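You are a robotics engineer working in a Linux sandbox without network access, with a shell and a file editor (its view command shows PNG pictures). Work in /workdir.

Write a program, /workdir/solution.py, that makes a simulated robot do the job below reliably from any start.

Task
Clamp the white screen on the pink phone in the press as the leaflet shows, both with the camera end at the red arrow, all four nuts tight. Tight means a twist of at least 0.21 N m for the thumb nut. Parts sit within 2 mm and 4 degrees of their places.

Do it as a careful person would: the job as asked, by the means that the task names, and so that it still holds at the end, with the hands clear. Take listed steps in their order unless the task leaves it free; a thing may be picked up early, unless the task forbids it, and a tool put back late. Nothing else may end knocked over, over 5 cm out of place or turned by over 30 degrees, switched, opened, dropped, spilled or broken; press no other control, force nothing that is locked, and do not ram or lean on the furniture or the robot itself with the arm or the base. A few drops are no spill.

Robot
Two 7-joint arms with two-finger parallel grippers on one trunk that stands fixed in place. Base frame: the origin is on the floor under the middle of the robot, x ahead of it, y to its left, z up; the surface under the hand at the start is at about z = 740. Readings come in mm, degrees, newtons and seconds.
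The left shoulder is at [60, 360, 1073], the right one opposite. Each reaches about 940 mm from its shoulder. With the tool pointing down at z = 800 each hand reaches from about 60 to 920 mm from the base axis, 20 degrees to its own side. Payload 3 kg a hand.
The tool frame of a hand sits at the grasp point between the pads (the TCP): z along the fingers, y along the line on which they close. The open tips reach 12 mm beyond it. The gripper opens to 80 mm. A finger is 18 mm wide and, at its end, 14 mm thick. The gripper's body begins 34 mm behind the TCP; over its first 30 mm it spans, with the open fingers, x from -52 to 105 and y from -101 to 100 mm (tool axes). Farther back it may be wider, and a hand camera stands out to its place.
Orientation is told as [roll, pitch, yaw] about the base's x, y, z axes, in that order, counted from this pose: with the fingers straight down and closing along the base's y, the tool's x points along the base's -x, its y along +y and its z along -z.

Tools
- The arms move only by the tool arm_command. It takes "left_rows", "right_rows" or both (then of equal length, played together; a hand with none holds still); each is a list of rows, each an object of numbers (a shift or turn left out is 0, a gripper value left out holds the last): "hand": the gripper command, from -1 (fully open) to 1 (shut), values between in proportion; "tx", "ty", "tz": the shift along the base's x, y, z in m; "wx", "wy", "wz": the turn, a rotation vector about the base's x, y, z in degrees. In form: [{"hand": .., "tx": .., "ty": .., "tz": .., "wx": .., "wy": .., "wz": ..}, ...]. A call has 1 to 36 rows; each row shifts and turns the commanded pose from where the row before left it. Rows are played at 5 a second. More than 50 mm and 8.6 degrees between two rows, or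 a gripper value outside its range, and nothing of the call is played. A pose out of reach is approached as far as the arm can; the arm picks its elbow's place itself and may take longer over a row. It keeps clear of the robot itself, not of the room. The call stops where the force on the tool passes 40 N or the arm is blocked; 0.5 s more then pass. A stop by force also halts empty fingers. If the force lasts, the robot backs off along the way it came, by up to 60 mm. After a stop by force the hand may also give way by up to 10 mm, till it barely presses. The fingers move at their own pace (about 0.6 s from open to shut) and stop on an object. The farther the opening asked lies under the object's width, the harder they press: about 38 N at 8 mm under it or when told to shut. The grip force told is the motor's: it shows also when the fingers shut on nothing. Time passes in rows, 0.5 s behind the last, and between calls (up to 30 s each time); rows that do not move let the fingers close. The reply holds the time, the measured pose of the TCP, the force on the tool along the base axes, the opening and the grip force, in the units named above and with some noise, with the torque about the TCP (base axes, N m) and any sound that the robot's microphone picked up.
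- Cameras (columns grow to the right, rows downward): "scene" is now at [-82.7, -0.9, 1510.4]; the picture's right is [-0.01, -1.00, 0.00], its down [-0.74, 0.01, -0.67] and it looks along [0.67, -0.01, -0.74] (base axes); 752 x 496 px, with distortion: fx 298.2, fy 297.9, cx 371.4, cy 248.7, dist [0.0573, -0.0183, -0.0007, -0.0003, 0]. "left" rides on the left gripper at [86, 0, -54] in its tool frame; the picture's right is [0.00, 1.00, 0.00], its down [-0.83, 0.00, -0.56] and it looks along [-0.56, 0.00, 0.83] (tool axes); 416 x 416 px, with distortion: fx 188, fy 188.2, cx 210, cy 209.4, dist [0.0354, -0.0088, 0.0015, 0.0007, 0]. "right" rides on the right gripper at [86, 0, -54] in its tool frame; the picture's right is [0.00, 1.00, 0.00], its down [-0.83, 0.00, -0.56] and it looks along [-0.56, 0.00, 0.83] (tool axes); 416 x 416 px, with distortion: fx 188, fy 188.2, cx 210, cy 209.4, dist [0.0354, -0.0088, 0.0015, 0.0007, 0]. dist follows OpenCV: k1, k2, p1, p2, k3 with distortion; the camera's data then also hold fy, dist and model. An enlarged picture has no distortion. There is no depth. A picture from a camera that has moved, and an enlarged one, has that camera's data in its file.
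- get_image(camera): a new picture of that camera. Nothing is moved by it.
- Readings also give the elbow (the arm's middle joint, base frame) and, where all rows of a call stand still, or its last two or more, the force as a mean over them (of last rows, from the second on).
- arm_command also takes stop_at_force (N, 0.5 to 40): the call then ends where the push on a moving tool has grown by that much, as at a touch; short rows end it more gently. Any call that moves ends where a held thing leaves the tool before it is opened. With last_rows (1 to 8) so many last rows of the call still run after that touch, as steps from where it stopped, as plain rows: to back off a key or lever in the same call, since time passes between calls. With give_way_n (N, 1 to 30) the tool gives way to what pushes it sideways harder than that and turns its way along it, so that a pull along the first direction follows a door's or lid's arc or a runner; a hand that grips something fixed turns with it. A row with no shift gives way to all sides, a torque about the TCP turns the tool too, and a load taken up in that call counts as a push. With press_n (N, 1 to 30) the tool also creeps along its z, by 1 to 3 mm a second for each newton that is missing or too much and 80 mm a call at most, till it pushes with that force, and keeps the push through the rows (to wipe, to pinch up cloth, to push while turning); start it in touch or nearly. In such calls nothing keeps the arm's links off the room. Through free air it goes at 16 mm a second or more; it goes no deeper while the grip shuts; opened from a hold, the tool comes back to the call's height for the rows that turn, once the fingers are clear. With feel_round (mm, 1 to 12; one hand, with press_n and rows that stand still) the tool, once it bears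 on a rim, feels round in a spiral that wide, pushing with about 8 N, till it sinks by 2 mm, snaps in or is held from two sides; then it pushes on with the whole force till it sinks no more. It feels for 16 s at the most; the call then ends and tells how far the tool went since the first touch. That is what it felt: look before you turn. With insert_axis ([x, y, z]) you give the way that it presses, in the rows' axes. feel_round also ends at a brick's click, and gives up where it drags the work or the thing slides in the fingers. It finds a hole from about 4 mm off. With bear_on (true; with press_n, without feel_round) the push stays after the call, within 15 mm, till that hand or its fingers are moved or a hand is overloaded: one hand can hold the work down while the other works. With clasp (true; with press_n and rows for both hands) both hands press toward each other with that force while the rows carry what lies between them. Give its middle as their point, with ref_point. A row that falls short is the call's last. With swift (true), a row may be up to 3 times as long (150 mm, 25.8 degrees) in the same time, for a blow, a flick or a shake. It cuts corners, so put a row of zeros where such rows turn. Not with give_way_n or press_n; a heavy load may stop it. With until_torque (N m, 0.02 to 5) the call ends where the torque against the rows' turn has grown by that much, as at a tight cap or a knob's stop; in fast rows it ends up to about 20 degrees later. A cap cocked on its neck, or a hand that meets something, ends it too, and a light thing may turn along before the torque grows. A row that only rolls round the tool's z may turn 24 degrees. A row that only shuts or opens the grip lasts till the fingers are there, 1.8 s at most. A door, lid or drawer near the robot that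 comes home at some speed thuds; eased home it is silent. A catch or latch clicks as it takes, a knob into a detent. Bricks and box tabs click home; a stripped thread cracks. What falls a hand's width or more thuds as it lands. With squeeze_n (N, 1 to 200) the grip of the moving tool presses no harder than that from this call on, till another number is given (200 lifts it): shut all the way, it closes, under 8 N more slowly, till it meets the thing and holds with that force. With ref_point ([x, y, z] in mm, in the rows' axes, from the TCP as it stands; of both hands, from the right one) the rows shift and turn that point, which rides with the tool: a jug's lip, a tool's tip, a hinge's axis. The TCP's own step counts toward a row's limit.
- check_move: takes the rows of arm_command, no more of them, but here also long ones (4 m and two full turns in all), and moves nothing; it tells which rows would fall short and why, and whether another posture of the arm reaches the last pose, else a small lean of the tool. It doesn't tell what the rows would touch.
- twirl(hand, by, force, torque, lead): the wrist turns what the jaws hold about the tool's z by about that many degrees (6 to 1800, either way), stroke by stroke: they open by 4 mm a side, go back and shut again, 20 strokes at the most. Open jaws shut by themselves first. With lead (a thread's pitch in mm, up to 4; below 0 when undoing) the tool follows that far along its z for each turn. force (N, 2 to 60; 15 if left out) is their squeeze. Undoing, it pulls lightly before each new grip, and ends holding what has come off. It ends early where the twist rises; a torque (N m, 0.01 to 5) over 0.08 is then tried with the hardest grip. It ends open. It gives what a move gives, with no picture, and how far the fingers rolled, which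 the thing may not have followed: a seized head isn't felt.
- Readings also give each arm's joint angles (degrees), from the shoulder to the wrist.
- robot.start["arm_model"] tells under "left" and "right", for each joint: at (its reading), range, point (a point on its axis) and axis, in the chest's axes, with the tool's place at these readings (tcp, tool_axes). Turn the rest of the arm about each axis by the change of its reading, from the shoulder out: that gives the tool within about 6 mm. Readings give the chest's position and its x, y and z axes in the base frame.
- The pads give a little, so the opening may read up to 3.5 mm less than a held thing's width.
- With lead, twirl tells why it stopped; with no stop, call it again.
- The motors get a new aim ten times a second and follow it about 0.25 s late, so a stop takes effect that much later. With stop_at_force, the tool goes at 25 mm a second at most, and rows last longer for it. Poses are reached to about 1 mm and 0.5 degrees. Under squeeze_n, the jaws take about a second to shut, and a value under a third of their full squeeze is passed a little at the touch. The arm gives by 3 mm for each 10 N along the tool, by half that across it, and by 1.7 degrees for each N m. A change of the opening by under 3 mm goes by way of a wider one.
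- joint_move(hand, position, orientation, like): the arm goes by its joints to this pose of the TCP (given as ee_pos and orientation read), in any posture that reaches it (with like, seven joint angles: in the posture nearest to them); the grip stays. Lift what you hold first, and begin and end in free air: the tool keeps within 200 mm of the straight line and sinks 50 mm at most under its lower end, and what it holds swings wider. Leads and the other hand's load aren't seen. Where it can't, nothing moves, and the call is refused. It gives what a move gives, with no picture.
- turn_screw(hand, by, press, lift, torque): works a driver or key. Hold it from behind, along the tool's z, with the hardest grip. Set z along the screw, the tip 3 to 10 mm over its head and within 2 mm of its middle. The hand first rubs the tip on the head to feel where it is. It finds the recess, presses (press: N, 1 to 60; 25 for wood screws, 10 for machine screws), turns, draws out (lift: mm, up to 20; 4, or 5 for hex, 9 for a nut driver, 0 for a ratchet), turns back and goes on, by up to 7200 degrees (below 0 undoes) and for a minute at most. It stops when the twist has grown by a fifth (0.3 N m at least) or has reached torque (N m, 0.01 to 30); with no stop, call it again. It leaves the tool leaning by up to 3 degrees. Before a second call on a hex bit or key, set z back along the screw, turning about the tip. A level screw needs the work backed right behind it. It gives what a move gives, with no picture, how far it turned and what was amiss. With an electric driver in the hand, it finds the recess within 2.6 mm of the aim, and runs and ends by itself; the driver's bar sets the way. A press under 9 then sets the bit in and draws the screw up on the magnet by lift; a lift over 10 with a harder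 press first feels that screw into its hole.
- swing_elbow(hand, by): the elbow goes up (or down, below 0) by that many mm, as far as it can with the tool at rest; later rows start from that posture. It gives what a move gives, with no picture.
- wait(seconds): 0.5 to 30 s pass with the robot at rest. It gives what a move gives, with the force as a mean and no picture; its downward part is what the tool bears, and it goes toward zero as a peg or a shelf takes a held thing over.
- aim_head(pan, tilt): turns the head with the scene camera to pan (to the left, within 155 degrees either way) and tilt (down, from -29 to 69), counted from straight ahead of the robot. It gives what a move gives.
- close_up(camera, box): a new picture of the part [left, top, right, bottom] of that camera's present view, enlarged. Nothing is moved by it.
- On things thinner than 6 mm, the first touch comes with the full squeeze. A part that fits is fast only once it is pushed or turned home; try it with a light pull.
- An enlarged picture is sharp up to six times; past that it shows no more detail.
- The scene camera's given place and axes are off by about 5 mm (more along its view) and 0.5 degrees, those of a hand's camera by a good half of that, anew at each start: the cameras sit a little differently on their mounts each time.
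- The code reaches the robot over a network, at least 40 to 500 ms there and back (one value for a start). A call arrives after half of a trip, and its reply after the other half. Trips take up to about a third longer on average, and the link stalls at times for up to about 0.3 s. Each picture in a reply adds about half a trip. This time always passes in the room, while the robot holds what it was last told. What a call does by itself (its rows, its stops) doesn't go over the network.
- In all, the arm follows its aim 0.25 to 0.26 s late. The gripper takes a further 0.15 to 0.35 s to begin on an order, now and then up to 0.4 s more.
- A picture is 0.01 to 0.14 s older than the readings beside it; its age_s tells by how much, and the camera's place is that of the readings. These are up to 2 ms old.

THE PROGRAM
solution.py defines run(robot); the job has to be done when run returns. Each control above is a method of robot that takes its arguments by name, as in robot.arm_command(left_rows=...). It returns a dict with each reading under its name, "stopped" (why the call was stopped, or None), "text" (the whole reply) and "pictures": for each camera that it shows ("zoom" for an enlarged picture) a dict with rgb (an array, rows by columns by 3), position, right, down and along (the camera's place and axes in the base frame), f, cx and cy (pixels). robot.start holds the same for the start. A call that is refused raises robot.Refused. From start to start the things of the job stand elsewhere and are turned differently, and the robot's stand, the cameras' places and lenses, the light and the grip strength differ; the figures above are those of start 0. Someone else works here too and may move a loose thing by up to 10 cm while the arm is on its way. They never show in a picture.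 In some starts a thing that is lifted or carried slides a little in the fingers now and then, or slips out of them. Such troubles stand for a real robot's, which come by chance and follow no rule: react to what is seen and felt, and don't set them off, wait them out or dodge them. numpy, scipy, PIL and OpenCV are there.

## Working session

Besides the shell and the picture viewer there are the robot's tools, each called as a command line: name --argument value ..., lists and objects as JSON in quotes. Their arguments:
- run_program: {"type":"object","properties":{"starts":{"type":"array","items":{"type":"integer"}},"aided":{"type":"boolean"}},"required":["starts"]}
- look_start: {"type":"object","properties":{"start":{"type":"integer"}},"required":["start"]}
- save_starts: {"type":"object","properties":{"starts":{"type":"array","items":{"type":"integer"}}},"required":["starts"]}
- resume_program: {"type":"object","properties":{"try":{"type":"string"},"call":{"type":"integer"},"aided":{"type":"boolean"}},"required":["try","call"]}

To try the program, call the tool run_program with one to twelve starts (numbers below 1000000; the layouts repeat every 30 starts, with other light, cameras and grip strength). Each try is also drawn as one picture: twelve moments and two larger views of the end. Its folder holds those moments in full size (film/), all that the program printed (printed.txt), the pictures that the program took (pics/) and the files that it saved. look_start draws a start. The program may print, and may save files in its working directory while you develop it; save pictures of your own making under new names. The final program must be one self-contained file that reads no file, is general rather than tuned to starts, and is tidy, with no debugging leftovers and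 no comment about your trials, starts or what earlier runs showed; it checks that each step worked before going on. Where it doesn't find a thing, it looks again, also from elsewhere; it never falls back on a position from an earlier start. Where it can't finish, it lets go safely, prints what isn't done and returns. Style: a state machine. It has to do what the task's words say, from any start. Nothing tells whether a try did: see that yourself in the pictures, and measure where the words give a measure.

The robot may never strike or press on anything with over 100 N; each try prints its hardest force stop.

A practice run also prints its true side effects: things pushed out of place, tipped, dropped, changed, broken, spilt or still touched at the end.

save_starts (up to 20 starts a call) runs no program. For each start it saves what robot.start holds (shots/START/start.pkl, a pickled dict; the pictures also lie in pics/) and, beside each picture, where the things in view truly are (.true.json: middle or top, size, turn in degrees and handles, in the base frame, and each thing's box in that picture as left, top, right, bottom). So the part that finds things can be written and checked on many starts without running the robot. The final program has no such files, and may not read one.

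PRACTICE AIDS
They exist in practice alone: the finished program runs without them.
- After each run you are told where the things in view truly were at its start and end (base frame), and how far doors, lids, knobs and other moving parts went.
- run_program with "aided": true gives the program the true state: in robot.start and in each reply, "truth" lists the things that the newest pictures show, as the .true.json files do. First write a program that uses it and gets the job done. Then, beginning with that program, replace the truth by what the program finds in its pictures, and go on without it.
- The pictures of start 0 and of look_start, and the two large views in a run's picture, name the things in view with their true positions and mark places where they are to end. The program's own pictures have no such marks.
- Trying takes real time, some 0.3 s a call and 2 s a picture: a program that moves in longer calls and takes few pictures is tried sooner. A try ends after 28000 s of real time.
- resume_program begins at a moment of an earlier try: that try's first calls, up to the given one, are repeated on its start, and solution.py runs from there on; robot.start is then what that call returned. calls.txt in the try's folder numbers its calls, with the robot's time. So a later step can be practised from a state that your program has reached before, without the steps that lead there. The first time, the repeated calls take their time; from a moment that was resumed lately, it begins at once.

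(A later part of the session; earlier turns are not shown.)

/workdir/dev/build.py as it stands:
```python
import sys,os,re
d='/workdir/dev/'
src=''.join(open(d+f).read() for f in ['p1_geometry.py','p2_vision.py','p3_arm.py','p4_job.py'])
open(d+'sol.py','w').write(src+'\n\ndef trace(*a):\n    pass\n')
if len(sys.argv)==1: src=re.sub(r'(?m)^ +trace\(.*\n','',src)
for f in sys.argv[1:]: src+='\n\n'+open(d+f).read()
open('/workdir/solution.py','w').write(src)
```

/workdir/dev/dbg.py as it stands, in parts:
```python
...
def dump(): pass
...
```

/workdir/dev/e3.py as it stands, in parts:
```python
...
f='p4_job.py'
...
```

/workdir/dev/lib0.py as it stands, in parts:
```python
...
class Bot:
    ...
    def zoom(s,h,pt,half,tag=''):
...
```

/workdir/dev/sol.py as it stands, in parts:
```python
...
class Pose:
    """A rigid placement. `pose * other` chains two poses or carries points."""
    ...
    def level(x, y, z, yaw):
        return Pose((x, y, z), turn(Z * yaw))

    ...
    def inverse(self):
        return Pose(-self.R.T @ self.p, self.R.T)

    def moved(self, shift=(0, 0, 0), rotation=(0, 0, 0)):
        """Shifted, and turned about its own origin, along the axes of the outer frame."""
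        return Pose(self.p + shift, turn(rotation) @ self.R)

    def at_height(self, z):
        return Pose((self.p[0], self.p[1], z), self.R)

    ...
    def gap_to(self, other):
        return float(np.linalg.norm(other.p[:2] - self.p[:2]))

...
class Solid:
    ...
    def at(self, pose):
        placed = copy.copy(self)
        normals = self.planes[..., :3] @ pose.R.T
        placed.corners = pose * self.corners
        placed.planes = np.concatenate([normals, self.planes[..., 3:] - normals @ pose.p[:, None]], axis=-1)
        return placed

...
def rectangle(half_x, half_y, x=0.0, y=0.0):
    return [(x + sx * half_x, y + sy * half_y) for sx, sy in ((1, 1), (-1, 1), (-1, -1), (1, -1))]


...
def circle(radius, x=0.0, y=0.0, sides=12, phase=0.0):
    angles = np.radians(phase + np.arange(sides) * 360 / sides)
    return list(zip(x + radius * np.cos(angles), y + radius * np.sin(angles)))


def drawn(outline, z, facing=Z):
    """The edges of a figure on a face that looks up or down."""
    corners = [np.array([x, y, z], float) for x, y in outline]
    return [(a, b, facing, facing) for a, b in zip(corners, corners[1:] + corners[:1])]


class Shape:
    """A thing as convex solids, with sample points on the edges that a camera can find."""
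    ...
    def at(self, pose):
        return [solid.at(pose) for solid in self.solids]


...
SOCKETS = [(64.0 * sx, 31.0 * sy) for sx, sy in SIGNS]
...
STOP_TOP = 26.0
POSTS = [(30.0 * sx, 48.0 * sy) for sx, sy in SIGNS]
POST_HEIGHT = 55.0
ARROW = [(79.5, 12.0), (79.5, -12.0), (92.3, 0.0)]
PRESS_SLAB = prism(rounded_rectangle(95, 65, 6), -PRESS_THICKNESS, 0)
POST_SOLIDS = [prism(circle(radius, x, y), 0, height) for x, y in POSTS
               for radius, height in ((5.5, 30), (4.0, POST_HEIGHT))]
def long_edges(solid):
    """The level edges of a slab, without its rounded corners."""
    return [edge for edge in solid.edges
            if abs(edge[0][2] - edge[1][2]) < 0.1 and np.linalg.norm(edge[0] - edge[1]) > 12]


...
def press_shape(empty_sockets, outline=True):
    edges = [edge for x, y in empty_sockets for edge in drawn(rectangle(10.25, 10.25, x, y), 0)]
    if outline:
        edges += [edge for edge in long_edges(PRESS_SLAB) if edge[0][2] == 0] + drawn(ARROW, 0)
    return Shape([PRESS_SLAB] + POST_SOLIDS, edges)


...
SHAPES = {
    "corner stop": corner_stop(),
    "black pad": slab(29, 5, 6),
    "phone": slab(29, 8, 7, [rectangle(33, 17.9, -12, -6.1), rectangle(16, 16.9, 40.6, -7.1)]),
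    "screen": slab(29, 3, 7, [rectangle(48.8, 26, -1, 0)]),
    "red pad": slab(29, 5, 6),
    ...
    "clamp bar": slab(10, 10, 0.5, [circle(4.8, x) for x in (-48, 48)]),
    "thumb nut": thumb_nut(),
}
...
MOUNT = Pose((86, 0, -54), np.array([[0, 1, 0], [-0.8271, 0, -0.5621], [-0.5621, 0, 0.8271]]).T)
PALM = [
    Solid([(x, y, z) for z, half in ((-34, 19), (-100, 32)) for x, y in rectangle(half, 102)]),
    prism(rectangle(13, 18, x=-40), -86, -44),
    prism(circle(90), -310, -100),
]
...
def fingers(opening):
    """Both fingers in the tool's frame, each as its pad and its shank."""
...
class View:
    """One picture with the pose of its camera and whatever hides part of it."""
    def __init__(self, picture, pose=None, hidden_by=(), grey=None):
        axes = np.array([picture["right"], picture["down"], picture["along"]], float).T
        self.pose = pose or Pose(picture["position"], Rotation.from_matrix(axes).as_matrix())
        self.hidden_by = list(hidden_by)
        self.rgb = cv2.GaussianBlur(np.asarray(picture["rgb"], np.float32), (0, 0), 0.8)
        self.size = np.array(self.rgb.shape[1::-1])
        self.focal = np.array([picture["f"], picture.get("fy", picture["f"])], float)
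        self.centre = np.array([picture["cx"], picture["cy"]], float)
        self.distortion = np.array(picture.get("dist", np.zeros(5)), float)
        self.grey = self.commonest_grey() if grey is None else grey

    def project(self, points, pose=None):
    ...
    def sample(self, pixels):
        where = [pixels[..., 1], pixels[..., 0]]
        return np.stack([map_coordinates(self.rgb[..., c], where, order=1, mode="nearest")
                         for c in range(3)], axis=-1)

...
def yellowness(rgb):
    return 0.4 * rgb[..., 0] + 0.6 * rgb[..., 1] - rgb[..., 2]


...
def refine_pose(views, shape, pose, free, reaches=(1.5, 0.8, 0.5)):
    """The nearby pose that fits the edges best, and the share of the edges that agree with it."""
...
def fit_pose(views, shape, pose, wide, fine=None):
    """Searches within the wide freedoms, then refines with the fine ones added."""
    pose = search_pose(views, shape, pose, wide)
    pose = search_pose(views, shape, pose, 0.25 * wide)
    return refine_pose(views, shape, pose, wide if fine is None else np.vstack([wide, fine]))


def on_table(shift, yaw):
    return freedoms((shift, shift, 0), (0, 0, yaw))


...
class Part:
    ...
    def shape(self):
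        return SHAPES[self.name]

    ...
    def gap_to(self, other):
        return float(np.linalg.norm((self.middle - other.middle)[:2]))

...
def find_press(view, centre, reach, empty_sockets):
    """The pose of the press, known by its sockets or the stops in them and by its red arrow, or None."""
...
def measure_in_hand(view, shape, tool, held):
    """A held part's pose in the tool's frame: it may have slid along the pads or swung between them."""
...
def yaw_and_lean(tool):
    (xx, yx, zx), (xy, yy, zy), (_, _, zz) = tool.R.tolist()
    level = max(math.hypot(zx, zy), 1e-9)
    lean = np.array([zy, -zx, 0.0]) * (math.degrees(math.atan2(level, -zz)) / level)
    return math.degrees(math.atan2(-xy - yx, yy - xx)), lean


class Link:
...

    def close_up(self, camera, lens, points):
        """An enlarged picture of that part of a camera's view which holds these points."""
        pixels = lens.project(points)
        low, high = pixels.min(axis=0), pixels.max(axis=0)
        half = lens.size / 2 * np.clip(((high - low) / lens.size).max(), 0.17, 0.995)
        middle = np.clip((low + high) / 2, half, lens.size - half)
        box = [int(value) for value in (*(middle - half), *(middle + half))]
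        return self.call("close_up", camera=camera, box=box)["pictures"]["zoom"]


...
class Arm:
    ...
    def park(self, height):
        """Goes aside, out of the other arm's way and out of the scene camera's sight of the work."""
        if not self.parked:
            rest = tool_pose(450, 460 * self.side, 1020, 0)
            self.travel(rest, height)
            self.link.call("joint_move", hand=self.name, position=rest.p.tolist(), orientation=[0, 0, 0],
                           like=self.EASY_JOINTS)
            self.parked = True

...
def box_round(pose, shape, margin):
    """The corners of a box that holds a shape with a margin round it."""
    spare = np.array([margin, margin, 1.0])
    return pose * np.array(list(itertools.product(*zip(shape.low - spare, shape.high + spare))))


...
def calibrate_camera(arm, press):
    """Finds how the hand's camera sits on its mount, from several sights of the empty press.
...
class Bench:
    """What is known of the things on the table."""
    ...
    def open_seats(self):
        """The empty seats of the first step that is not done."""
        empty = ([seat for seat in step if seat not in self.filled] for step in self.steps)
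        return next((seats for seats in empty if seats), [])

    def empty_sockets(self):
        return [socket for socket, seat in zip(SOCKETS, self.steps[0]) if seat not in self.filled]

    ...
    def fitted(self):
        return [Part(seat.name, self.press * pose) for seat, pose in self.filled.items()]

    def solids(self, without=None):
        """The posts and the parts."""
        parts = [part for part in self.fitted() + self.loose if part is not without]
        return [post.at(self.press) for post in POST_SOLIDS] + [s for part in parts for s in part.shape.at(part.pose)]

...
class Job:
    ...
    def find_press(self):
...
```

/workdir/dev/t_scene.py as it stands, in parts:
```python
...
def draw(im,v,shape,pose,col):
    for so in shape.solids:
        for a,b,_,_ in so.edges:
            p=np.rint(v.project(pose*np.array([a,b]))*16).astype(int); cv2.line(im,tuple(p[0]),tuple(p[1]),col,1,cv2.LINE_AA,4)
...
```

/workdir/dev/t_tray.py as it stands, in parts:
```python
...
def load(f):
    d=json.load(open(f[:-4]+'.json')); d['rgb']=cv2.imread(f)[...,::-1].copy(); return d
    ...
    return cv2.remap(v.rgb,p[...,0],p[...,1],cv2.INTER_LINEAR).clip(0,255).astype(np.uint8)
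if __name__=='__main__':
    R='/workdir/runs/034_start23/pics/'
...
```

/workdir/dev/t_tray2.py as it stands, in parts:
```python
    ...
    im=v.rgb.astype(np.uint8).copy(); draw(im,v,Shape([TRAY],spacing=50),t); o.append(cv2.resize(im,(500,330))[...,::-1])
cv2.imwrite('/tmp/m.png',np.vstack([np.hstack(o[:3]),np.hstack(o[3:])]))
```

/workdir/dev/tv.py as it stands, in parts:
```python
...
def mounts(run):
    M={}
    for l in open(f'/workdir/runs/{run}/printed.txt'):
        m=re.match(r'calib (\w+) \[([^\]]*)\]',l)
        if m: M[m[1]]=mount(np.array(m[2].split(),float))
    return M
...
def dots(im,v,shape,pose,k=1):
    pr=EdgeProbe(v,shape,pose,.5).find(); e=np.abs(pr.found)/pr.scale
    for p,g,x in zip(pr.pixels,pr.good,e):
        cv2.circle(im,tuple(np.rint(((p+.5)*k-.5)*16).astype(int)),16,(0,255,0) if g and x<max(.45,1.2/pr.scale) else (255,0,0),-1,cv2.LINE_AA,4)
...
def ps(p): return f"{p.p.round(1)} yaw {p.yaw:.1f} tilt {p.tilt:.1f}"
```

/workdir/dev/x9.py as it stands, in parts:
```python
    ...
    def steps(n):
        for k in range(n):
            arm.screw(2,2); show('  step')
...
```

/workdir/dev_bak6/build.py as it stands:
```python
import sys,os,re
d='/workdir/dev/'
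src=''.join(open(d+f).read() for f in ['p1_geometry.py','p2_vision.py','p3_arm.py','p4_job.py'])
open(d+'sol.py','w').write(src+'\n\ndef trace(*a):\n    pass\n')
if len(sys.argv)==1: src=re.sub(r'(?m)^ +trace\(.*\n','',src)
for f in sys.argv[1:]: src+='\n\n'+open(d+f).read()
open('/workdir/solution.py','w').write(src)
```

```bash
cd /workdir/dev; python3 build.py; cat > mk_press.py <<'E'
import json,glob,sys,pickle,os
from tv import *
from t_tray import load
def lensbox(lens,points):
    pixels=lens.project(points); low,high=pixels.min(0),pixels.max(0)
    half=lens.size/2*np.clip(((high-low)/lens.size).max(),.17,.995); mid=np.clip((low+high)/2,half,lens.size-half)
    return mid-half,mid+half
class FA:
    def __init__(s,pics,side): s.pics=pics; s.i=-1; s.side=side; s.grey=None; s.mount=MOUNT; s.name='x'
    def within_reach(s,t): return t
    def travel(s,*a): s.i+=1; s.pose=View(s.pics[s.i]).pose*MOUNT.inverse()
    def look(s,pts): return View(s.pics[s.i],s.pose*s.mount,[so.at(s.pose) for so in fingers(80)+PALM])
def feat(p):
    v=View(p); g=v.grey; return np.array([g[0]/g[1],g[2]/g[1]])
def do(run):
    R=f'/workdir/runs/{run}/'
    fs=sorted(glob.glob(R+'pics/*zoom.png'),key=lambda f:int(f.split('/')[-1].split('_')[0]))
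    calls=[l.split() for l in open(R+'calls.txt')]
    seg=[];k=0
    for c in calls:
        if c[3]=='joint_move': k+=1
        if c[3]=='close_up': seg.append(k)
    if len(seg)!=len(fs): print(run,'mismatch',len(seg),len(fs)); return []
    js=[json.load(open(f[:-4]+'.json')) for f in fs]
    hand=[i for i,j in enumerate(js) if j['position'][2]<1300]
    press=find_press(View(load(fs[hand[0]-1])),np.array((620,-30,754.)),380,SOCKETS)
    M={};P=[]
    for name,side,idx in (('right',-1,hand[:4]),('left',1,hand[4:8])):
        a=FA([load(fs[i]) for i in idx],side); press=calibrate_camera(a,press); M[name]=a.mount; P.append(press)
    press=press.at_height((P[0].p[2]+P[1].p[2])/2)
    L={n:View(load(R+f'pics/000_{n}.png')) for n in M}
    sh=press_shape([]); out=[]
    for i in hand[8:]:
        j=js[i]; cam=Pose(j['position'],Rotation.from_matrix(np.array([j['right'],j['down'],j['along']]).T).as_matrix()); t=cam*MOUNT.inverse()
        if abs(t.p[2]-press.p[2]-109)>4: continue
        e={}
        for n in M:
            L[n].pose=t*M[n]; lo,hi=lensbox(L[n],box_round(press,sh,10)); s=416/(hi-lo)[0]
            e[n]=(abs(j['f']/(L[n].focal[0]*s)-1),np.abs((np.array([j['cx'],j['cy']])-208)/j['f']-(L[n].centre-(lo+hi)/2)/L[n].focal).max())
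        if min(x[0] for x in e.values())<.07 and min(x[1] for x in e.values())<.04:
            out.append(dict(run=run,f=fs[i],seg=seg[i],tool=t,M=M,press=press,carry=np.linalg.norm(np.subtract(js[i-1]['position'],j['position']))<1))
    # which hand: by colour cast of the press pictures against the calibration pictures
    ref={n:np.median([feat(load(fs[i])) for i in idx],0) for n,idx in (('right',hand[:4]),('left',hand[4:8]))}
    for k in set(o['seg'] for o in out):
        oo=[o for o in out if o['seg']==k]; f=np.median([feat(load(o['f'])) for o in oo],0)
        n=min(ref,key=lambda n:np.linalg.norm(ref[n]-f))
        for o in oo: o['hand']=n
    print(run,len(out),ps(press),'cast gap',np.linalg.norm(ref['left']-ref['right']).round(3),''.join(o['hand'][0].upper() if o['carry'] else o['hand'][0] for o in out),flush=True)
    return out
if __name__=='__main__':
    from multiprocessing import Pool
    runs=sorted(os.path.basename(r) for r in glob.glob('/workdir/runs/03[3-9]*'))
    with Pool(2) as p: res=p.map(do,runs,1)
    pickle.dump(sum(res,[]),open('press_set.pkl','wb'))
E
time OMP_NUM_THREADS=1 python3 mk_press.py
```

```text
033_start19 34 [614.2  29.7 753.5] yaw -90.6 tilt 0.0 cast gap 0.011 RrRrLlLlLlLlLlLlLlLlLlLLLLllllllll
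033_start18 34 [714.7 -19.8 753.3] yaw -90.3 tilt 0.0 cast gap 0.032 RrRrLlLlLlLlLlRrRrRrRrRRRRrrrrrrrr
033_start21 34 [615.2  30.7 753.4] yaw -90.2 tilt 0.0 cast gap 0.039 RrRrRrRrRrRrRrRrRrRrRrRRRRrrrrrrrr
033_start20 35 [665.7  30.4 753.4] yaw -89.7 tilt 0.0 cast gap 0.078 LLLlrRrLlLlLlLlLlLlRrRRRRRLllllllll
034_start22 25 [615.1 -69.2 753.7] yaw -90.4 tilt 0.0 cast gap 0.017 llRrRrRrRrRrRrRRRRRrrrrrr
034_start23 6 [614.5  79.8 753.6] yaw -89.8 tilt 0.0 cast gap 0.012 LlLlLl
034_start24 35 [615.2 -69.6 753.8] yaw -90.1 tilt 0.0 cast gap 0.015 RrLlLLLRrRrRrRrRrRrRrRrRRRRrrrrrrrr
034_start25 35 [714.7 -20.1 753.6] yaw -90.3 tilt 0.0 cast gap 0.068 LRrRrLlLlLlLLLlRrRrRRrRRRrLrrrrrrrr
034_start26 34 [614.4 -20.9 753.4] yaw -90.1 tilt 0.0 cast gap 0.01 RrRrRrRrRrRrRrRrRrRrRrRRRRrrrrrrrr
034_start27 34 [665.5 -70.8 753.6] yaw -90.0 tilt 0.0 cast gap 0.033 llRrRrRrRrRrLlRrRrRrRrRRRRrrrrrrrr
036_start26 34 [614.4 -20.8 753.2] yaw -89.7 tilt 0.0 cast gap 0.01 LlLlLlLlLlLlLLLLLlLlLlLLLLllllllll
036_start53 7 [615.7  79.7 753.4] yaw -90.5 tilt 0.0 cast gap 0.045 RRrLlLl
037_start26 mismatch 44 0
038_start21 8 [615.2  30.5 753.4] yaw -89.9 tilt 0.0 cast gap 0.041 RrRrLlLl
038_start27 8 [665.5 -70.8 753.7] yaw -90.2 tilt 0.0 cast gap 0.033 LlRrRrRr
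039_start28 26 [615.  -69.4 754. ] yaw -90.0 tilt 0.0 cast gap 0.08 RrRrRrLlLlLlLlRRRrRrRrRrLL
039_start29 35 [ 665.4 -119.5  753.1] yaw -90.2 tilt 0.0 cast gap 0.02 LlRrLLRrRrRrRrRRRrRRRrRRRRRrrrrrrrr
039_start35 36 [ 614.5 -120.2  753.8] yaw -90.3 tilt 0.0 cast gap 0.029 LlLlRrRRrRrRrRrRrRrRrRrRRrRRrrrrrrrr
039_start36 33 [665.4 -70.6 753.7] yaw -90.1 tilt 0.0 cast gap 0.019 RLlLlLlLlLlLlRrRrRrRrRRRLrrrrrrrr
039_start37 34 [664.8 -69.3 753.7] yaw -90.0 tilt 0.0 cast gap 0.059 LlRrRrRrRrRrLlRrRrRrRrRRRRrrrrrrrr
039_start83 37 [615.6  79.9 754. ] yaw -89.0 tilt 0.0 cast gap 0.066 LlLlRrRRrLlLlLlLLLlLLLlLLLLLlllllllll
multiprocessing.pool.RemoteTraceback: 
"""
Traceback (most recent call last):
  File "/workdir/dev/mk_press.py", line 26, in do
    press=find_press(View(load(fs[hand[0]-1])),np.array((620,-30,754.)),380,SOCKETS)
                                  ~~~~^^^
IndexError: list index out of range
"""

The above exception was the direct cause of the following exception:

Traceback (most recent call last):
  File "/workdir/dev/mk_press.py", line 53, in <module>
    with Pool(2) as p: res=p.map(do,runs,1)
                           ~~~~~^^^^^^^^^^^
IndexError: list index out of range

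real	3m13.519s
user	5m41.376s
sys	0m28.652s
```

```bash
cd /workdir/dev; sed -i "s#runs/03\[3-9\]\*#runs/03[349]*#" mk_press.py; OMP_NUM_THREADS=1 python3 mk_press.py >/dev/null; cat > t_press.py <<'E'
import pickle,sys
from tv import *
from t_tray import load
def state(o,v):
    b=Bench(); b.press=o['press']; P=b.press
    def col(pts):
        px=v.project(P*np.array(pts,float)); return np.median(v.sample(px),0)/v.grey*100
    seats=[s for st in b.steps for s in st]
    for s in b.steps[0]:
        c=col([s.pose*p for p in((5,5,31),(5,-4,31),(-4,5,31))])
        if yellowness(c)>25: b.filled[s]=s.pose
    if len(b.filled)==4:
        c=col([(x,y,33) for x in(-8,0,8) for y in(-8,8)])
        n=5 if c.min()>70 else 4 if c[0]>1.6*c[1] else 2
        for st in b.steps[1:1+n]: b.filled[st[0]]=st[0].pose
        for s in b.steps[-2]:
            c=col([s.pose*(x,0,10) for x in(-20,0,20)])
            if c[2]>1.6*c[0]: b.filled[s]=s.pose
        for s in b.steps[-1]:
            c=col([s.pose*(x,y,14) for x,y in((9,0),(-9,0),(0,9),(0,-9))])
            if yellowness(c)>25 and n==5: b.filled[s]=s.pose
    return b
def setup(o):
    t=o['tool']; v=View(load(o['f']),t*o['M'][o['hand']],[so.at(t) for so in fingers(36)+PALM])
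    b=state(o,v); held=[]
    if o['carry'] and b.open_seats():
        s=min(b.open_seats(),key=lambda s:t.gap_to(b.press*s.pose)); sh=SHAPES[s.name]
        held=sh.at((b.press*s.pose).at_height(t.p[2]-2-sh.high[2]))
    v.hidden_by+=held
    return v,b
def old(v,b,g):
    v=copy.copy(v); v.hidden_by=v.hidden_by+b.solids()
    return fit_pose([v],press_shape(b.empty_sockets()),g,on_table(6,2))
def one(o):
    v,b=setup(o); p,q=old(v,b,o['press']); e=o['press'].inverse()*p
    return (*(p.p-o['press'].p)[:2],e.yaw,q,len(b.filled))
if __name__=='__main__':
    from multiprocessing import Pool
    S=pickle.load(open('press_set.pkl','rb'))
    with Pool(2) as p: r=np.array(p.map(one,S,8))
    d=np.hypot(r[:,0],r[:,1]); print(len(r),np.percentile(d,[50,90,99]),np.percentile(r[:,3],[1,5,50]))
    for o,x,k in zip(S,r,d):
        if k>2 or x[3]<.58: print(o['f'][14:-9],o['hand'],o['carry'],x.round(2))
E
time OMP_NUM_THREADS=1 python3 t_press.py
```

```text
507 [1.24518057 3.54770237 7.06910765] [0.28426301 0.37710139 0.81506698]
033_start18/pics/157 left True [ 0.01 -0.1   0.04  0.37  2.  ]
033_start18/pics/181 left True [ 0.03 -0.34  0.02  0.41  2.  ]
033_start18/pics/204 left True [-0.19 -0.08 -0.02  0.49  2.  ]
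033_start18/pics/252 right True [ 0.85  0.09 -0.02  0.42  2.  ]
033_start19/pics/170 left True [-0.86 -0.23 -0.18  0.38  2.  ]
033_start19/pics/194 left True [-0.62 -0.28 -0.15  0.44  2.  ]
033_start19/pics/218 left True [-0.93 -0.09 -0.14  0.43  2.  ]
033_start19/pics/242 left True [-0.97 -0.28 -0.18  0.44  3.  ]
033_start19/pics/264 left True [-0.77 -0.28 -0.21  0.38  2.  ]
033_start19/pics/310 left True [-3.63  1.6  -0.73  0.42  3.  ]
033_start19/pics/318 left False [-3.49  1.47 -0.67  0.52 11.  ]
033_start19/pics/332 left True [-6.07 -3.65 -0.55  0.47 11.  ]
033_start19/pics/389 left True [-2.97 -6.09 -0.96  0.56  3.  ]
033_start19/pics/443 left True [-4.54 -1.54 -0.91  0.7  13.  ]
033_start19/pics/498 left True [-4.3   2.38  2.34  0.28  3.  ]
033_start19/pics/544 left False [-6.28  7.31 -0.78  0.3  15.  ]
033_start19/pics/577 left False [-4.19 -1.26 -0.94  0.68 14.  ]
033_start19/pics/608 left False [-4.44  2.23  2.    0.28  3.  ]
033_start19/pics/651 left False [-3.49 -6.2  -1.03  0.69 14.  ]
033_start19/pics/679 left False [-6.25  7.81 -0.9   0.29 15.  ]
033_start19/pics/693 left False [-4.67 -1.32 -1.05  0.7  14.  ]
033_start19/pics/724 left False [-4.12  1.9   1.87  0.26  2.  ]
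033_start19/pics/747 left False [-3.34 -5.98 -1.11  0.7  14.  ]
033_start20/pics/183 left True [-0.22  0.18  0.35  0.38  2.  ]
033_start20/pics/206 left True [-0.69 -0.    0.21  0.36  2.  ]
033_start20/pics/231 left True [0.27 0.14 0.34 0.54 2.  ]
033_start20/pics/255 left True [-0.29  0.11  0.34  0.43  3.  ]
033_start20/pics/277 left True [-0.12  0.31  0.32  0.38  2.  ]
033_start20/pics/324 right True [-0.82 -1.3  -0.31  0.55 11.  ]
033_start20/pics/407 right True [-0.95 -1.84 -0.67  0.49  3.  ]
033_start20/pics/466 right True [-3.97 -1.71  0.73  0.54  3.  ]
033_start20/pics/567 left False [-2.76 -0.06  1.31  0.69 15.  ]
033_start20/pics/582 left False [-3.02  0.35  1.22  0.95 14.  ]
033_start20/pics/602 left False [-2.58 -0.27  1.12  0.78 15.  ]
033_start20/pics/623 left False [-3.21  0.46  1.09  0.9  14.  ]
033_start20/pics/637 left False [-2.77 -0.15  1.16  0.69 15.  ]
033_start20/pics/649 left False [-2.89  0.12  1.19  0.96 14.  ]
033_start20/pics/676 left False [-2.47 -0.21  1.04  0.8  15.  ]
033_start20/pics/689 left False [-3.36  0.36  1.08  0.88 14.  ]
033_start21/pics/114 right False [-1.99  0.44 -0.14  0.9   2.  ]
033_start21/pics/148 right True [-2.    0.88 -0.12  0.69  2.  ]
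033_start21/pics/157 right False [-1.96  0.68 -0.01  0.8   3.  ]
033_start21/pics/172 right True [-2.29  0.35 -0.06  0.37  2.  ]
033_start21/pics/182 right False [-2.07  0.41 -0.06  0.77  6.  ]
033_start21/pics/197 right True [-1.94  0.21 -0.04  0.43  2.  ]
033_start21/pics/206 right False [-2.37  0.28 -0.11  0.81  6.  ]
033_start21/pics/220 right True [-2.22  0.2  -0.08  0.47  2.  ]
033_start21/pics/230 right False [-2.14  0.23 -0.04  0.82  6.  ]
033_start21/pics/244 right True [-2.33  0.28 -0.08  0.99  8.  ]
033_start21/pics/251 right False [-2.11  0.36 -0.07  0.94  8.  ]
033_start21/pics/265 right True [-2.45  0.16 -0.09  0.34  2.  ]
033_start21/pics/275 right False [-2.26  0.46 -0.06  0.97  9.  ]
033_start21/pics/506 right True [-2.48 -1.94 -0.3   0.85 13.  ]
033_start21/pics/551 right False [-1.68 -1.35 -0.17  0.65 15.  ]
033_start21/pics/567 right False [-2.52 -1.62 -0.19  0.92 14.  ]
033_start21/pics/606 right False [-1.68 -2.39 -0.45  0.74 15.  ]
033_start21/pics/623 right False [-2.42 -1.47 -0.23  0.77 14.  ]
033_start21/pics/641 right False [-1.59 -1.15 -0.5   0.57 15.  ]
033_start21/pics/653 right False [-4.65 -1.41  1.04  0.74 14.  ]
033_start21/pics/665 right False [-1.75 -1.77 -0.38  0.69 15.  ]
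033_start21/pics/689 right False [-2.85 -1.18 -0.37  0.76 14.  ]
034_start22/pics/066 left False [ 3.2   2.25 -0.03  0.46  1.  ]
034_start22/pics/093 left False [6.72 1.6  0.32 0.49 2.  ]
034_start22/pics/112 right True [2.18 2.77 0.41 0.38 1.  ]
034_start22/pics/121 right False [1.9  2.86 0.12 0.46 2.  ]
034_start22/pics/141 right True [6.12 2.86 0.37 0.58 3.  ]
034_start22/pics/151 right False [6.36 2.76 0.41 0.62 3.  ]
034_start22/pics/166 right True [0.24 6.81 0.36 0.28 2.  ]
034_start22/pics/176 right False [0.43 6.74 0.37 0.66 6.  ]
034_start22/pics/192 right True [0.06 6.76 0.29 0.3  2.  ]
034_start22/pics/203 right False [0.29 6.82 0.39 0.65 6.  ]
034_start22/pics/219 right True [0.41 6.57 0.44 0.34 2.  ]
034_start22/pics/228 right False [0.12 6.47 0.35 0.59 6.  ]
034_start22/pics/245 right True [ 0.74 -1.28  0.32  0.56  3.  ]
034_start22/pics/695 right False [-0.93 -1.99  0.17  0.75 14.  ]
034_start23/pics/052 left True [-1.3  -1.7  -0.02  0.76  1.  ]
034_start23/pics/061 left False [-1.57 -1.59  0.23  0.58  1.  ]
034_start23/pics/078 left True [-1.48 -1.96 -0.08  0.71  2.  ]
034_start23/pics/087 left False [-1.51 -2.09 -0.05  0.63  2.  ]
034_start24/pics/054 right True [-0.58 -0.63  0.1   0.54  1.  ]
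034_start24/pics/063 right False [-0.91 -0.38  0.09  0.5   1.  ]
034_start24/pics/082 left True [-2.82 -1.39  0.36  0.59  1.  ]
034_start24/pics/091 left False [-2.72 -1.33  0.32  0.6   2.  ]
034_start24/pics/115 left True [-1.13 -1.89  1.38  0.39  2.  ]
034_start24/pics/153 left True [-1.13 -3.04  0.34  0.6   3.  ]
034_start24/pics/178 right True [-2.55 -0.35  0.16  0.51  3.  ]
034_start24/pics/200 right True [-3.66  1.41  0.16  0.28  2.  ]
034_start24/pics/209 right False [-3.74  1.68  0.13  0.58  6.  ]
034_start24/pics/223 right True [-0.    1.45  0.22  0.37  2.  ]
034_start24/pics/232 right False [-3.66  1.46  0.12  0.57  6.  ]
034_start24/pics/246 right True [-3.94  1.47  0.15  0.35  2.  ]
034_start24/pics/254 right False [-3.9   1.47  0.13  0.57  6.  ]
034_start24/pics/292 right True [ 0.26 -1.16  0.34  0.42  2.  ]
034_start24/pics/595 right False [-3.09 -3.15  0.44  0.46 15.  ]
034_start24/pics/610 right False [-0.79 -0.05  0.2   0.53  3.  ]
034_start24/pics/625 right False [-3.04 -0.45  0.27  0.44 15.  ]
034_start24/pics/642 right False [-5.19  1.38  0.21  0.55 14.  ]
034_start24/pics/656 right False [-2.9  -3.05  0.41  0.43 15.  ]
034_start24/pics/681 right False [-1.11 -5.09  0.36  0.53  3.  ]
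034_start24/pics/703 right False [-2.98 -0.4   0.16  0.44 15.  ]
034_start24/pics/727 right False [-5.25  2.15  0.26  0.56 14.  ]
034_start25/pics/153 left True [-0.71  0.15  0.56  0.36  2.  ]
034_start25/pics/176 left True [-0.98  0.11  0.55  0.4   2.  ]
034_start25/pics/199 left True [-1.05  0.26  0.48  0.43  2.  ]
034_start25/pics/246 right True [-0.21  0.99  0.78  0.49  2.  ]
034_start25/pics/442 right True [-5.48  0.41  0.78  0.6  13.  ]
034_start25/pics/500 right False [-2.56 -0.76 -0.77  0.79 14.  ]
034_start25/pics/530 left True [-3.22 -1.75 -0.84  0.87 14.  ]
034_start25/pics/577 right False [-2.83 -0.78 -0.58  0.73 15.  ]
034_start25/pics/608 right False [-3.   -1.19 -0.53  0.92 14.  ]
034_start25/pics/625 right False [-2.79 -1.39 -0.61  0.79 15.  ]
034_start25/pics/639 right False [-2.96 -1.07 -0.6   0.85 14.  ]
034_start25/pics/656 right False [-3.08 -0.65 -0.44  0.7  15.  ]
034_start25/pics/670 right False [-3.3  -0.93 -0.57  0.94 14.  ]
034_start25/pics/684 right False [-3.16 -1.31 -0.65  0.76 15.  ]
034_start25/pics/697 right False [-3.38 -1.08 -0.67  0.86 14.  ]
034_start26/pics/055 right True [ 6.53 -3.73  0.72  0.47  1.  ]
034_start26/pics/065 right False [ 6.35 -3.52  0.71  0.41  1.  ]
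034_start26/pics/081 right True [ 3.21 -3.89  0.61  0.6   2.  ]
034_start26/pics/090 right False [ 3.1  -4.19  0.66  0.52  2.  ]
034_start26/pics/318 right True [-2.23 -0.95  0.62  0.28  2.  ]
034_start26/pics/327 right False [-2.38 -0.82  0.51  0.58  6.  ]
034_start26/pics/340 right True [-2.32 -0.78  0.49  0.37  2.  ]
034_start26/pics/350 right False [-2.14 -0.68  0.67  0.6   6.  ]
034_start26/pics/363 right True [-2.02 -0.82  0.67  0.34  2.  ]
034_start26/pics/372 right False [-2.22 -1.05  0.57  0.64  6.  ]
034_start26/pics/386 right True [-2.34 -0.84  0.58  0.72  8.  ]
034_start26/pics/394 right False [-2.49 -0.54  0.57  0.66  8.  ]
034_start26/pics/410 right True [-0.11  1.15  0.39  0.44  2.  ]
034_start26/pics/622 right True [-2.53 -1.08 -0.45  0.76 13.  ]
034_start26/pics/719 right True [-2.7  -0.99 -0.31  0.69  3.  ]
034_start26/pics/763 right False [-2.74 -1.09 -0.23  0.82 15.  ]
034_start26/pics/792 right False [-3.21 -1.5  -0.26  0.92 14.  ]
034_start26/pics/809 right False [-2.82 -1.84 -0.24  0.7  15.  ]
034_start26/pics/825 right False [-3.46 -0.86 -0.3   0.7  14.  ]
034_start26/pics/855 right False [-3.12 -0.88 -0.27  0.8  15.  ]
034_start26/pics/885 right False [-3.43 -1.18 -0.23  0.96 14.  ]
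034_start26/pics/901 right False [-2.99 -1.8  -0.3   0.74 15.  ]
034_start26/pics/914 right False [-3.46 -1.01 -0.33  0.68 14.  ]
034_start27/pics/154 right True [-0.76 -0.13 -0.16  0.44  2.  ]
034_start27/pics/178 right True [-0.45 -0.03 -0.33  0.51  2.  ]
034_start27/pics/203 left True [ 0.28 -0.22  0.17  0.49  2.  ]
034_start27/pics/250 right True [-0.36 -0.12 -0.28  0.42  2.  ]
034_start27/pics/547 right False [-2.01 -1.18 -0.26  0.97 14.  ]
034_start27/pics/582 right False [-1.8  -0.94 -0.31  0.87 15.  ]
034_start27/pics/666 right False [-2.02 -0.91 -0.35  0.95 14.  ]
034_start27/pics/688 right False [-2.14 -0.34 -0.39  0.91 15.  ]
039_start28/pics/162 left True [-0.41 -0.15  0.25  0.37  2.  ]
039_start28/pics/187 left True [-0.34 -0.1   0.3   0.39  2.  ]
039_start28/pics/210 left True [-0.49 -0.11  0.28  0.41  2.  ]
039_start28/pics/238 right True [ 0.22 -0.96  0.31  0.46  3.  ]
039_start28/pics/261 right True [ 0.14 -0.96  0.27  0.39  2.  ]
039_start29/pics/163 right True [ 0.46 -1.    0.14  0.44  2.  ]
039_start29/pics/189 right True [ 0.42 -0.89  0.23  0.47  2.  ]
039_start29/pics/214 right True [5.14 1.77 0.37 0.35 2.  ]
039_start29/pics/223 right False [2.6  1.82 0.34 0.61 6.  ]
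039_start29/pics/260 right True [ 0.46 -0.77  0.17  0.45  2.  ]
039_start29/pics/327 right True [-3.4  -2.15  2.22  0.53 11.  ]
039_start35/pics/172 right True [ 0.94  0.4  -0.47  0.45  2.  ]
039_start35/pics/198 right True [ 1.07  0.64 -0.47  0.46  2.  ]
039_start35/pics/223 right True [ 1.07  0.5  -0.48  0.53  2.  ]
039_start35/pics/280 right True [ 0.89  0.69 -0.47  0.44  2.  ]
039_start35/pics/368 right True [-5.04  1.09 -0.62  0.59 11.  ]
039_start35/pics/440 right True [-2.22 -1.14 -2.13  0.9  12.  ]
039_start35/pics/513 right True [-2.36 -2.16 -2.2   0.71  3.  ]
039_start35/pics/572 right True [-1.54 -2.   -2.05  0.89 13.  ]
039_start35/pics/647 right False [-2.8  -2.5  -1.97  0.86 14.  ]
039_start35/pics/680 right False [-2.4  -1.5  -2.16  0.88 15.  ]
039_start35/pics/697 right False [-2.01 -2.43 -2.01  0.89 14.  ]
039_start35/pics/755 right False [-1.63 -1.21 -2.25  0.83 15.  ]
039_start35/pics/814 right False [-2.8  -2.36 -2.05  0.88 14.  ]
039_start35/pics/840 right False [-2.54 -1.32 -2.19  0.89 15.  ]
039_start35/pics/869 right False [-2.25 -2.31 -2.05  0.92 14.  ]
039_start36/pics/160 left True [-0.88 -0.21 -0.21  0.37  2.  ]
039_start36/pics/187 left True [-1.06 -0.15 -0.31  0.44  2.  ]
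039_start36/pics/212 left True [-0.86 -0.33 -0.15  0.47  2.  ]
039_start36/pics/239 right True [-1.92  0.04  0.07  0.45  3.  ]
039_start36/pics/263 right True [-1.93  0.06  0.04  0.42  2.  ]
039_start36/pics/288 right True [-2.11  0.08 -0.17  0.84 11.  ]
039_start36/pics/296 right False [-2.08  0.03 -0.14  0.83 11.  ]
039_start36/pics/312 right True [-2.05 -0.17 -0.14  0.8  11.  ]
039_start36/pics/321 right False [-2.23  0.18 -0.13  0.8  11.  ]
039_start36/pics/336 right True [-2.21  0.2  -0.15  0.81 12.  ]
039_start36/pics/392 right True [-2.49 -0.56 -0.13  0.69 12.  ]
039_start36/pics/447 right True [-2.36 -0.55 -0.11  0.88 13.  ]
039_start36/pics/561 right False [-2.07 -0.8  -0.3   0.73 15.  ]
039_start36/pics/589 right False [-2.29 -0.11 -0.21  0.96 14.  ]
039_start36/pics/622 right False [-2.33 -0.61 -0.25  0.8  15.  ]
039_start36/pics/637 right False [-2.55 -0.16 -0.22  0.77 14.  ]
039_start36/pics/699 right False [-2.33 -0.47 -0.32  0.71 15.  ]
039_start36/pics/729 right False [-2.1   0.16 -0.15  0.93 14.  ]
039_start36/pics/774 right False [-2.21 -0.53 -0.23  0.83 15.  ]
039_start36/pics/787 right False [-2.38 -0.28 -0.22  0.72 14.  ]
039_start37/pics/235 right True [ 1.23 -0.33  0.17  0.41  2.  ]
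039_start37/pics/284 left True [ 0.18 -0.13  0.14  0.48  2.  ]
039_start37/pics/332 right True [ 1.63 -0.21 -0.09  0.43  2.  ]
039_start37/pics/398 right True [ 1.24 -0.72 -0.11  0.56  3.  ]
039_start83/pics/055 left True [ 2.04 -0.73  0.12  0.89  1.  ]
039_start83/pics/065 left False [ 2.22 -0.78  0.19  0.93  1.  ]
039_start83/pics/083 left True [2.12 0.82 0.05 0.87 2.  ]
039_start83/pics/215 left True [ 0.87 -0.07  0.05  0.37  2.  ]
039_start83/pics/241 left True [0.81 0.06 0.11 0.42 2.  ]
039_start83/pics/264 left True [ 0.76 -0.14 -0.    0.52  2.  ]
039_start83/pics/311 left True [0.66 0.09 0.04 0.37 2.  ]
039_start83/pics/581 left True [-1.63 -0.7  -0.07  0.49 14.  ]
039_start83/pics/607 left True [-1.48 -0.09 -0.09  0.51 14.  ]
039_start83/pics/700 left False [-2.05  1.18 -0.07  0.7  14.  ]
039_start83/pics/717 left False [-1.68 -0.19 -0.16  0.46 15.  ]
039_start83/pics/724 left False [-1.37 -0.56 -0.12  0.55 15.  ]
039_start83/pics/774 left False [-1.62  1.49 -0.02  0.74 14.  ]
real	0m29.315s
user	0m53.575s
sys	0m3.682s
```

```bash
cd /workdir/dev; cat > t_press2.py <<'E'
import pickle,sys
from t_press import *
STOP_CROWN=[(10,10),(-10,10),(-10,1),(1,1),(1,-10),(10,-10)]
def marks(b,bottom=True,posts=True):
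    stops=[pose for s,pose in b.filled.items() if s.name=='corner stop']
    edges=[e for x,y in b.empty_sockets() for e in drawn(rectangle(10.25,10.25,x,y),0)]+drawn(ARROW,0)
    edges+=[e for e in long_edges(PRESS_SLAB) if bottom or e[0][2]==0]
    for p in stops: edges+=drawn([(p*(x,y,0))[:2] for x,y in STOP_CROWN],STOP_TOP)
    if posts:
        for x,y in POSTS: edges+=drawn(circle(3,x,y),POST_HEIGHT)
    return Shape([PRESS_SLAB]+POST_SOLIDS+[s for p in stops for s in SHAPES['corner stop'].at(p)],edges)
def new(v,b,g,**k):
    v=copy.copy(v); v.hidden_by=v.hidden_by+[s for p in b.fitted() if p.name!='corner stop' for s in p.shape.at(p.pose)]
    return fit_pose([v],marks(b,**k),g,on_table(6,2))
def mk(o,hand,filled):
    t=o['tool']; v=View(load(o['f']),t*o['M'][hand],[so.at(t) for so in fingers(36)+PALM])
    b=Bench(); b.press=o['press']; seats=[s for st in b.steps for s in st]
    if filled is None:
        b2=state(o,v); s2=[s for st in b2.steps for s in st]; return {s2.index(s) for s in b2.filled}
    b.filled={seats[i]:seats[i].pose for i in sorted(filled)}
    if o['carry'] and b.open_seats():
        s=min(b.open_seats(),key=lambda s:t.gap_to(b.press*s.pose)); sh=SHAPES[s.name]
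        v.hidden_by+=sh.at((b.press*s.pose).at_height(t.p[2]-2-sh.high[2]))
    return v,b
def prep(oo):
    F=set()
    for o in oo:
        if not o['carry'] or len(F)>=11 or len(F)<3:
            f=mk(o,o['hand'],None)
            if {9,10}&f: f|=set(range(9))
            F=F|f
        if len(F)>=14 and not o['carry']: F=set(range(15))
        o['F']=set(F)
    for k in set(o['seg'] for o in oo):
        g=[o for o in oo if o['seg']==k]; sc={}
        for h in('left','right'):
            sc[h]=sum(new(*mk(o,h,o['F']),o['press'])[1] for o in g[::max(1,len(g)//4)])
        for o in g: o['hand']=max(sc,key=sc.get)
    return oo
def seq(oo):
    go=gn=oo[0]['press']; out=[]
    for o in oo:
        v,b=mk(o,o['hand'],o['F']); po,qo=old(v,b,go); pn,qn=new(v,b,gn); p2,q2=new(v,b,gn,bottom=False)
        v.hidden_by+=b.solids(); pf,qf=refine_pose([v],press_shape(b.empty_sockets()),pn,on_table(6,2),(0.8,0.5))
        out.append((*(po.p-pn.p)[:2],*(pf.p-pn.p)[:2],pn.gap_to(gn),p2.gap_to(pn),qo,qn,q2,qf,len(o['F'])))
        o['po'],o['pn'],o['pf']=po,pn,pf
        if qo>.55: go=po
        if qn>.5: gn=pn
    return oo,out
if __name__=='__main__':
    from multiprocessing import Pool
    S=pickle.load(open('press_set.pkl','rb')); G=[[o for o in S if o['run']==r] for r in sorted(set(o['run'] for o in S))]
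    with Pool(2) as p:
        if 'F' not in S[0]: G=p.map(prep,G,1)
        R=p.map(seq,G,1)
    S=sum([r[0] for r in R],[]); pickle.dump(S,open('press_set.pkl','wb')); r=np.array(sum([r[1] for r in R],[]))
    np.set_printoptions(suppress=True,precision=2,linewidth=160)
    d=np.hypot(r[:,0],r[:,1]); print('old-new',r[:,:2].mean(0),np.percentile(d,[50,90,99])); print('fine-new',np.percentile(np.hypot(r[:,2],r[:,3]),[50,90,99,100]),'nobottom',np.percentile(r[:,5],[50,90,99,100]))
    print(np.percentile(r[:,6:10],[0,1,5,50],axis=0))
    for i in np.argsort(-d)[:16]: print(i,S[i]['f'][14:-9],S[i]['hand'][0],int(S[i]['carry']),r[i])
    for i in np.argsort(r[:,7])[:6]: print('lowq',i,S[i]['f'][14:-9],S[i]['hand'][0],int(S[i]['carry']),r[i])
E
time OMP_NUM_THREADS=1 python3 t_press2.py
```

```text
old-new [-0.05 -0.03] [0.1  0.34 3.25]
fine-new [0.1  0.31 0.76 1.36] nobottom [0.   0.25 0.77 3.24]
[[0.2  0.36 0.36 0.29]
 [0.51 0.5  0.53 0.52]
 [0.68 0.59 0.64 0.69]
 [0.88 0.78 0.84 0.88]]
390 039_start35/pics/368 r 1 [-5.82  0.03 -0.26  0.02  1.32  0.    0.51  0.84  0.84  0.77 12.  ]
310 039_start28/pics/106 r 1 [ 0.    5.1  -0.02  0.    1.43  0.    0.2   0.36  0.36  0.29  4.  ]
227 034_start25/pics/442 r 1 [-4.56 -0.04 -0.02  0.06  0.29  0.    0.61  0.73  0.73  0.66 14.  ]
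75 033_start20/pics/160 l 1 [ 0.07 -3.87  0.04  0.24  0.96  0.    0.32  0.68  0.68  0.47  4.  ]
354 039_start29/pics/327 r 1 [-3.4  -1.45  0.22 -0.08  0.59  0.    0.52  0.71  0.71  0.63 11.  ]
134 033_start21/pics/653 l 0 [-3.36  0.3  -0.72  0.04  0.74  3.24  0.82  0.82  0.75  0.69 15.  ]
499 039_start83/pics/668 l 0 [-1.29 -0.22 -1.34 -0.22  2.91  1.27  0.93  0.63  0.78  0.93 15.  ]
93 033_start20/pics/466 r 1 [-1.17 -0.02 -1.17 -0.    0.37  1.11  0.79  0.63  0.74  0.77 12.  ]
324 039_start28/pics/286 r 1 [-1.01  0.11 -1.07  0.11  0.41  1.    0.76  0.63  0.76  0.78  9.  ]
23 033_start18/pics/387 r 1 [-0.98 -0.01 -0.95  0.    0.53  0.97  0.81  0.74  0.85  0.79 14.  ]
136 033_start21/pics/689 l 0 [-0.77 -0.09 -0.78 -0.09  0.52  0.77  0.88  0.75  0.9   0.88 15.  ]
423 039_start36/pics/321 r 0 [-0.76  0.05 -0.76  0.04  0.5   0.76  0.79  0.65  0.76  0.79 12.  ]
504 039_start83/pics/737 l 0 [-0.69  0.1  -0.65  0.12  2.16  0.65  0.95  0.74  0.86  0.93 15.  ]
92 033_start20/pics/407 r 1 [-0.63 -0.21 -0.6  -0.18  0.99  0.43  0.6   0.61  0.67  0.61 12.  ]
65 033_start19/pics/693 r 0 [-0.61 -0.02 -0.61 -0.02  0.7   0.56  0.92  0.88  0.93  0.92 15.  ]
439 039_start37/pics/089 r 0 [ 0.07 -0.6   0.08 -0.61  0.3   0.59  0.92  0.74  0.82  0.92  2.  ]
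lowq 310 039_start28/pics/106 r 1 [ 0.    5.1  -0.02  0.    1.43  0.    0.2   0.36  0.36  0.29  4.  ]
lowq 416 039_start36/pics/239 r 1 [ 0.04 -0.02  0.11 -0.01  1.3   0.    0.63  0.46  0.46  0.65  9.  ]
lowq 175 034_start24/pics/178 l 1 [0.01 0.   0.02 0.01 0.6  0.   0.57 0.46 0.5  0.57 3.  ]
lowq 408 039_start36/pics/134 l 1 [ 0.02 -0.44  0.02 -0.42  0.41  0.    0.49  0.48  0.48  0.49  4.  ]
lowq 89 033_start20/pics/324 r 1 [-0.17 -0.02 -0.14 -0.06  0.27  0.16  0.53  0.49  0.61  0.52 12.  ]
lowq 418 039_start36/pics/263 r 1 [ 0.04 -0.02  0.05 -0.02  0.28  0.    0.7   0.5   0.5   0.7   9.  ]
real	2m41.355s
user	4m38.264s
sys	0m23.471s
```

```bash
cd /workdir/dev; cat > t_press3.py <<'E'
from t_press2 import *
S=pickle.load(open('press_set.pkl','rb'))
oo=[o for o in S if o['run']=='039_start28'][-4:]
for o in oo: print(o['f'][-12:],o['hand'],ps(o['po']),'|',ps(o['pn']),'| tool',o['tool'].p.round(1),yaw_and_lean(o['tool']))
o=[o for o in oo if '447' in o['f']][0]; t=o['tool']; sh=SHAPES['thumb nut']
v=View(load(o['f'].replace('447','446')),t*o['M']['left'],[so.at(t) for so in fingers(26)+PALM])
held=t.inverse()*Pose.level(*(t.p-Z*14.5),yaw_and_lean(t)[0])
h,q=measure_in_hand(v,sh,t,held); print('in hand',ps(t*h),q)
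im=v.rgb.clip(0,255).astype(np.uint8).copy(); draw(im,v,sh,t*h); ims=[cv2.resize(im,(624,624))]
v,b=mk(o,'left',o['F']); rng=np.random.default_rng(0)
for i in range(8):
    g=o['pn'].moved((*rng.normal(0,.8,2),0),Z*rng.normal(0,.3)); a=old(v,b,g); n=new(v,b,g,bottom=False)
    print((g.p-o['pn'].p).round(1),'old',(a[0].p-o['pn'].p).round(1),round(a[1],2),'new',(n[0].p-o['pn'].p).round(1),round(n[1],2))
im=cv2.resize(v.rgb.clip(0,255).astype(np.uint8),None,fx=1.5,fy=1.5); v.hidden_by+=[s for p in b.fitted() if p.name!='corner stop' for s in p.shape.at(p.pose)]; dots(im,v,marks(b),o['pn'],1.5); ims.append(im)
for i in (310,227):
    o=S[i]; v,b=mk(o,o['hand'],o['F']); im=cv2.resize(v.rgb.clip(0,255).astype(np.uint8),(624,624)); v.hidden_by+=[s for p in b.fitted() if p.name!='corner stop' for s in p.shape.at(p.pose)]; dots(im,v,marks(b),o['pn'],1.5); ims.append(im)
ims=[cv2.resize(i,(624,624)) for i in ims]
cv2.imwrite('/tmp/m.png',np.vstack([np.hstack(ims[:2]),np.hstack(ims[2:])])[...,::-1])
E
python3 t_press3.py
```

```text
334_zoom.png right [614.3 -70.4 754. ] yaw -90.1 tilt 0.0 | [614.4 -70.4 754. ] yaw -90.0 tilt 0.0 | tool [567.8 -99.1 862. ] (0.3507104870612339, array([ 0.08018357, -0.10626373,  0.        ]))
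390_zoom.png right [614.7 -70.1 754. ] yaw -90.1 tilt 0.0 | [614.8 -70.  754. ] yaw -90.1 tilt 0.0 | tool [ 664.2 -100.6  861.7] (-0.6110703495948415, array([0.02324828, 0.06023732, 0.        ]))
447_zoom.png left [613.6 -69.7 754. ] yaw -89.8 tilt 0.0 | [614.1 -69.6 754. ] yaw -89.9 tilt 0.0 | tool [662.9 -39.7 862.7] (0.0985218946204948, array([ 0.26411839, -6.81789935,  0.        ]))
485_zoom.png left [614.2 -69.6 754. ] yaw -89.7 tilt 0.0 | [614.1 -69.5 754. ] yaw -89.8 tilt 0.0 | tool [655.6 -39.5 862. ] (0.4190095107735223, array([ 0.02557413, -0.243057  ,  0.        ]))
in hand [663.7 -39.8 848.2] yaw -0.0 tilt 0.0 1.0
[ 0.1 -0.1  0. ] old [-0.5 -0.1  0. ] 0.72 new [-0. -0.  0.] 0.83
[ 0.1 -0.4  0. ] old [-0.5 -0.1  0. ] 0.71 new [-0.  0.  0.] 0.84
[1.  0.8 0. ] old [-0.6 -0.1  0. ] 0.71 new [ 0. -0.  0.] 0.84
[-1.  -0.5  0. ] old [-0.6 -0.1  0. ] 0.71 new [-0.  0.  0.] 0.84
[-1.9 -0.2  0. ] old [-0.6 -0.1  0. ] 0.71 new [-0. -0.  0.] 0.83
[-0.6 -0.4  0. ] old [-0.5 -0.1  0. ] 0.71 new [ 0. -0.  0.] 0.84
[0.3 0.8 0. ] old [-5.7 -0.1  0. ] 0.61 new [-0. -0.  0.] 0.84
[ 1.1 -0.5  0. ] old [-0.5 -0.1  0. ] 0.71 new [ 0. -0.  0.] 0.83
```

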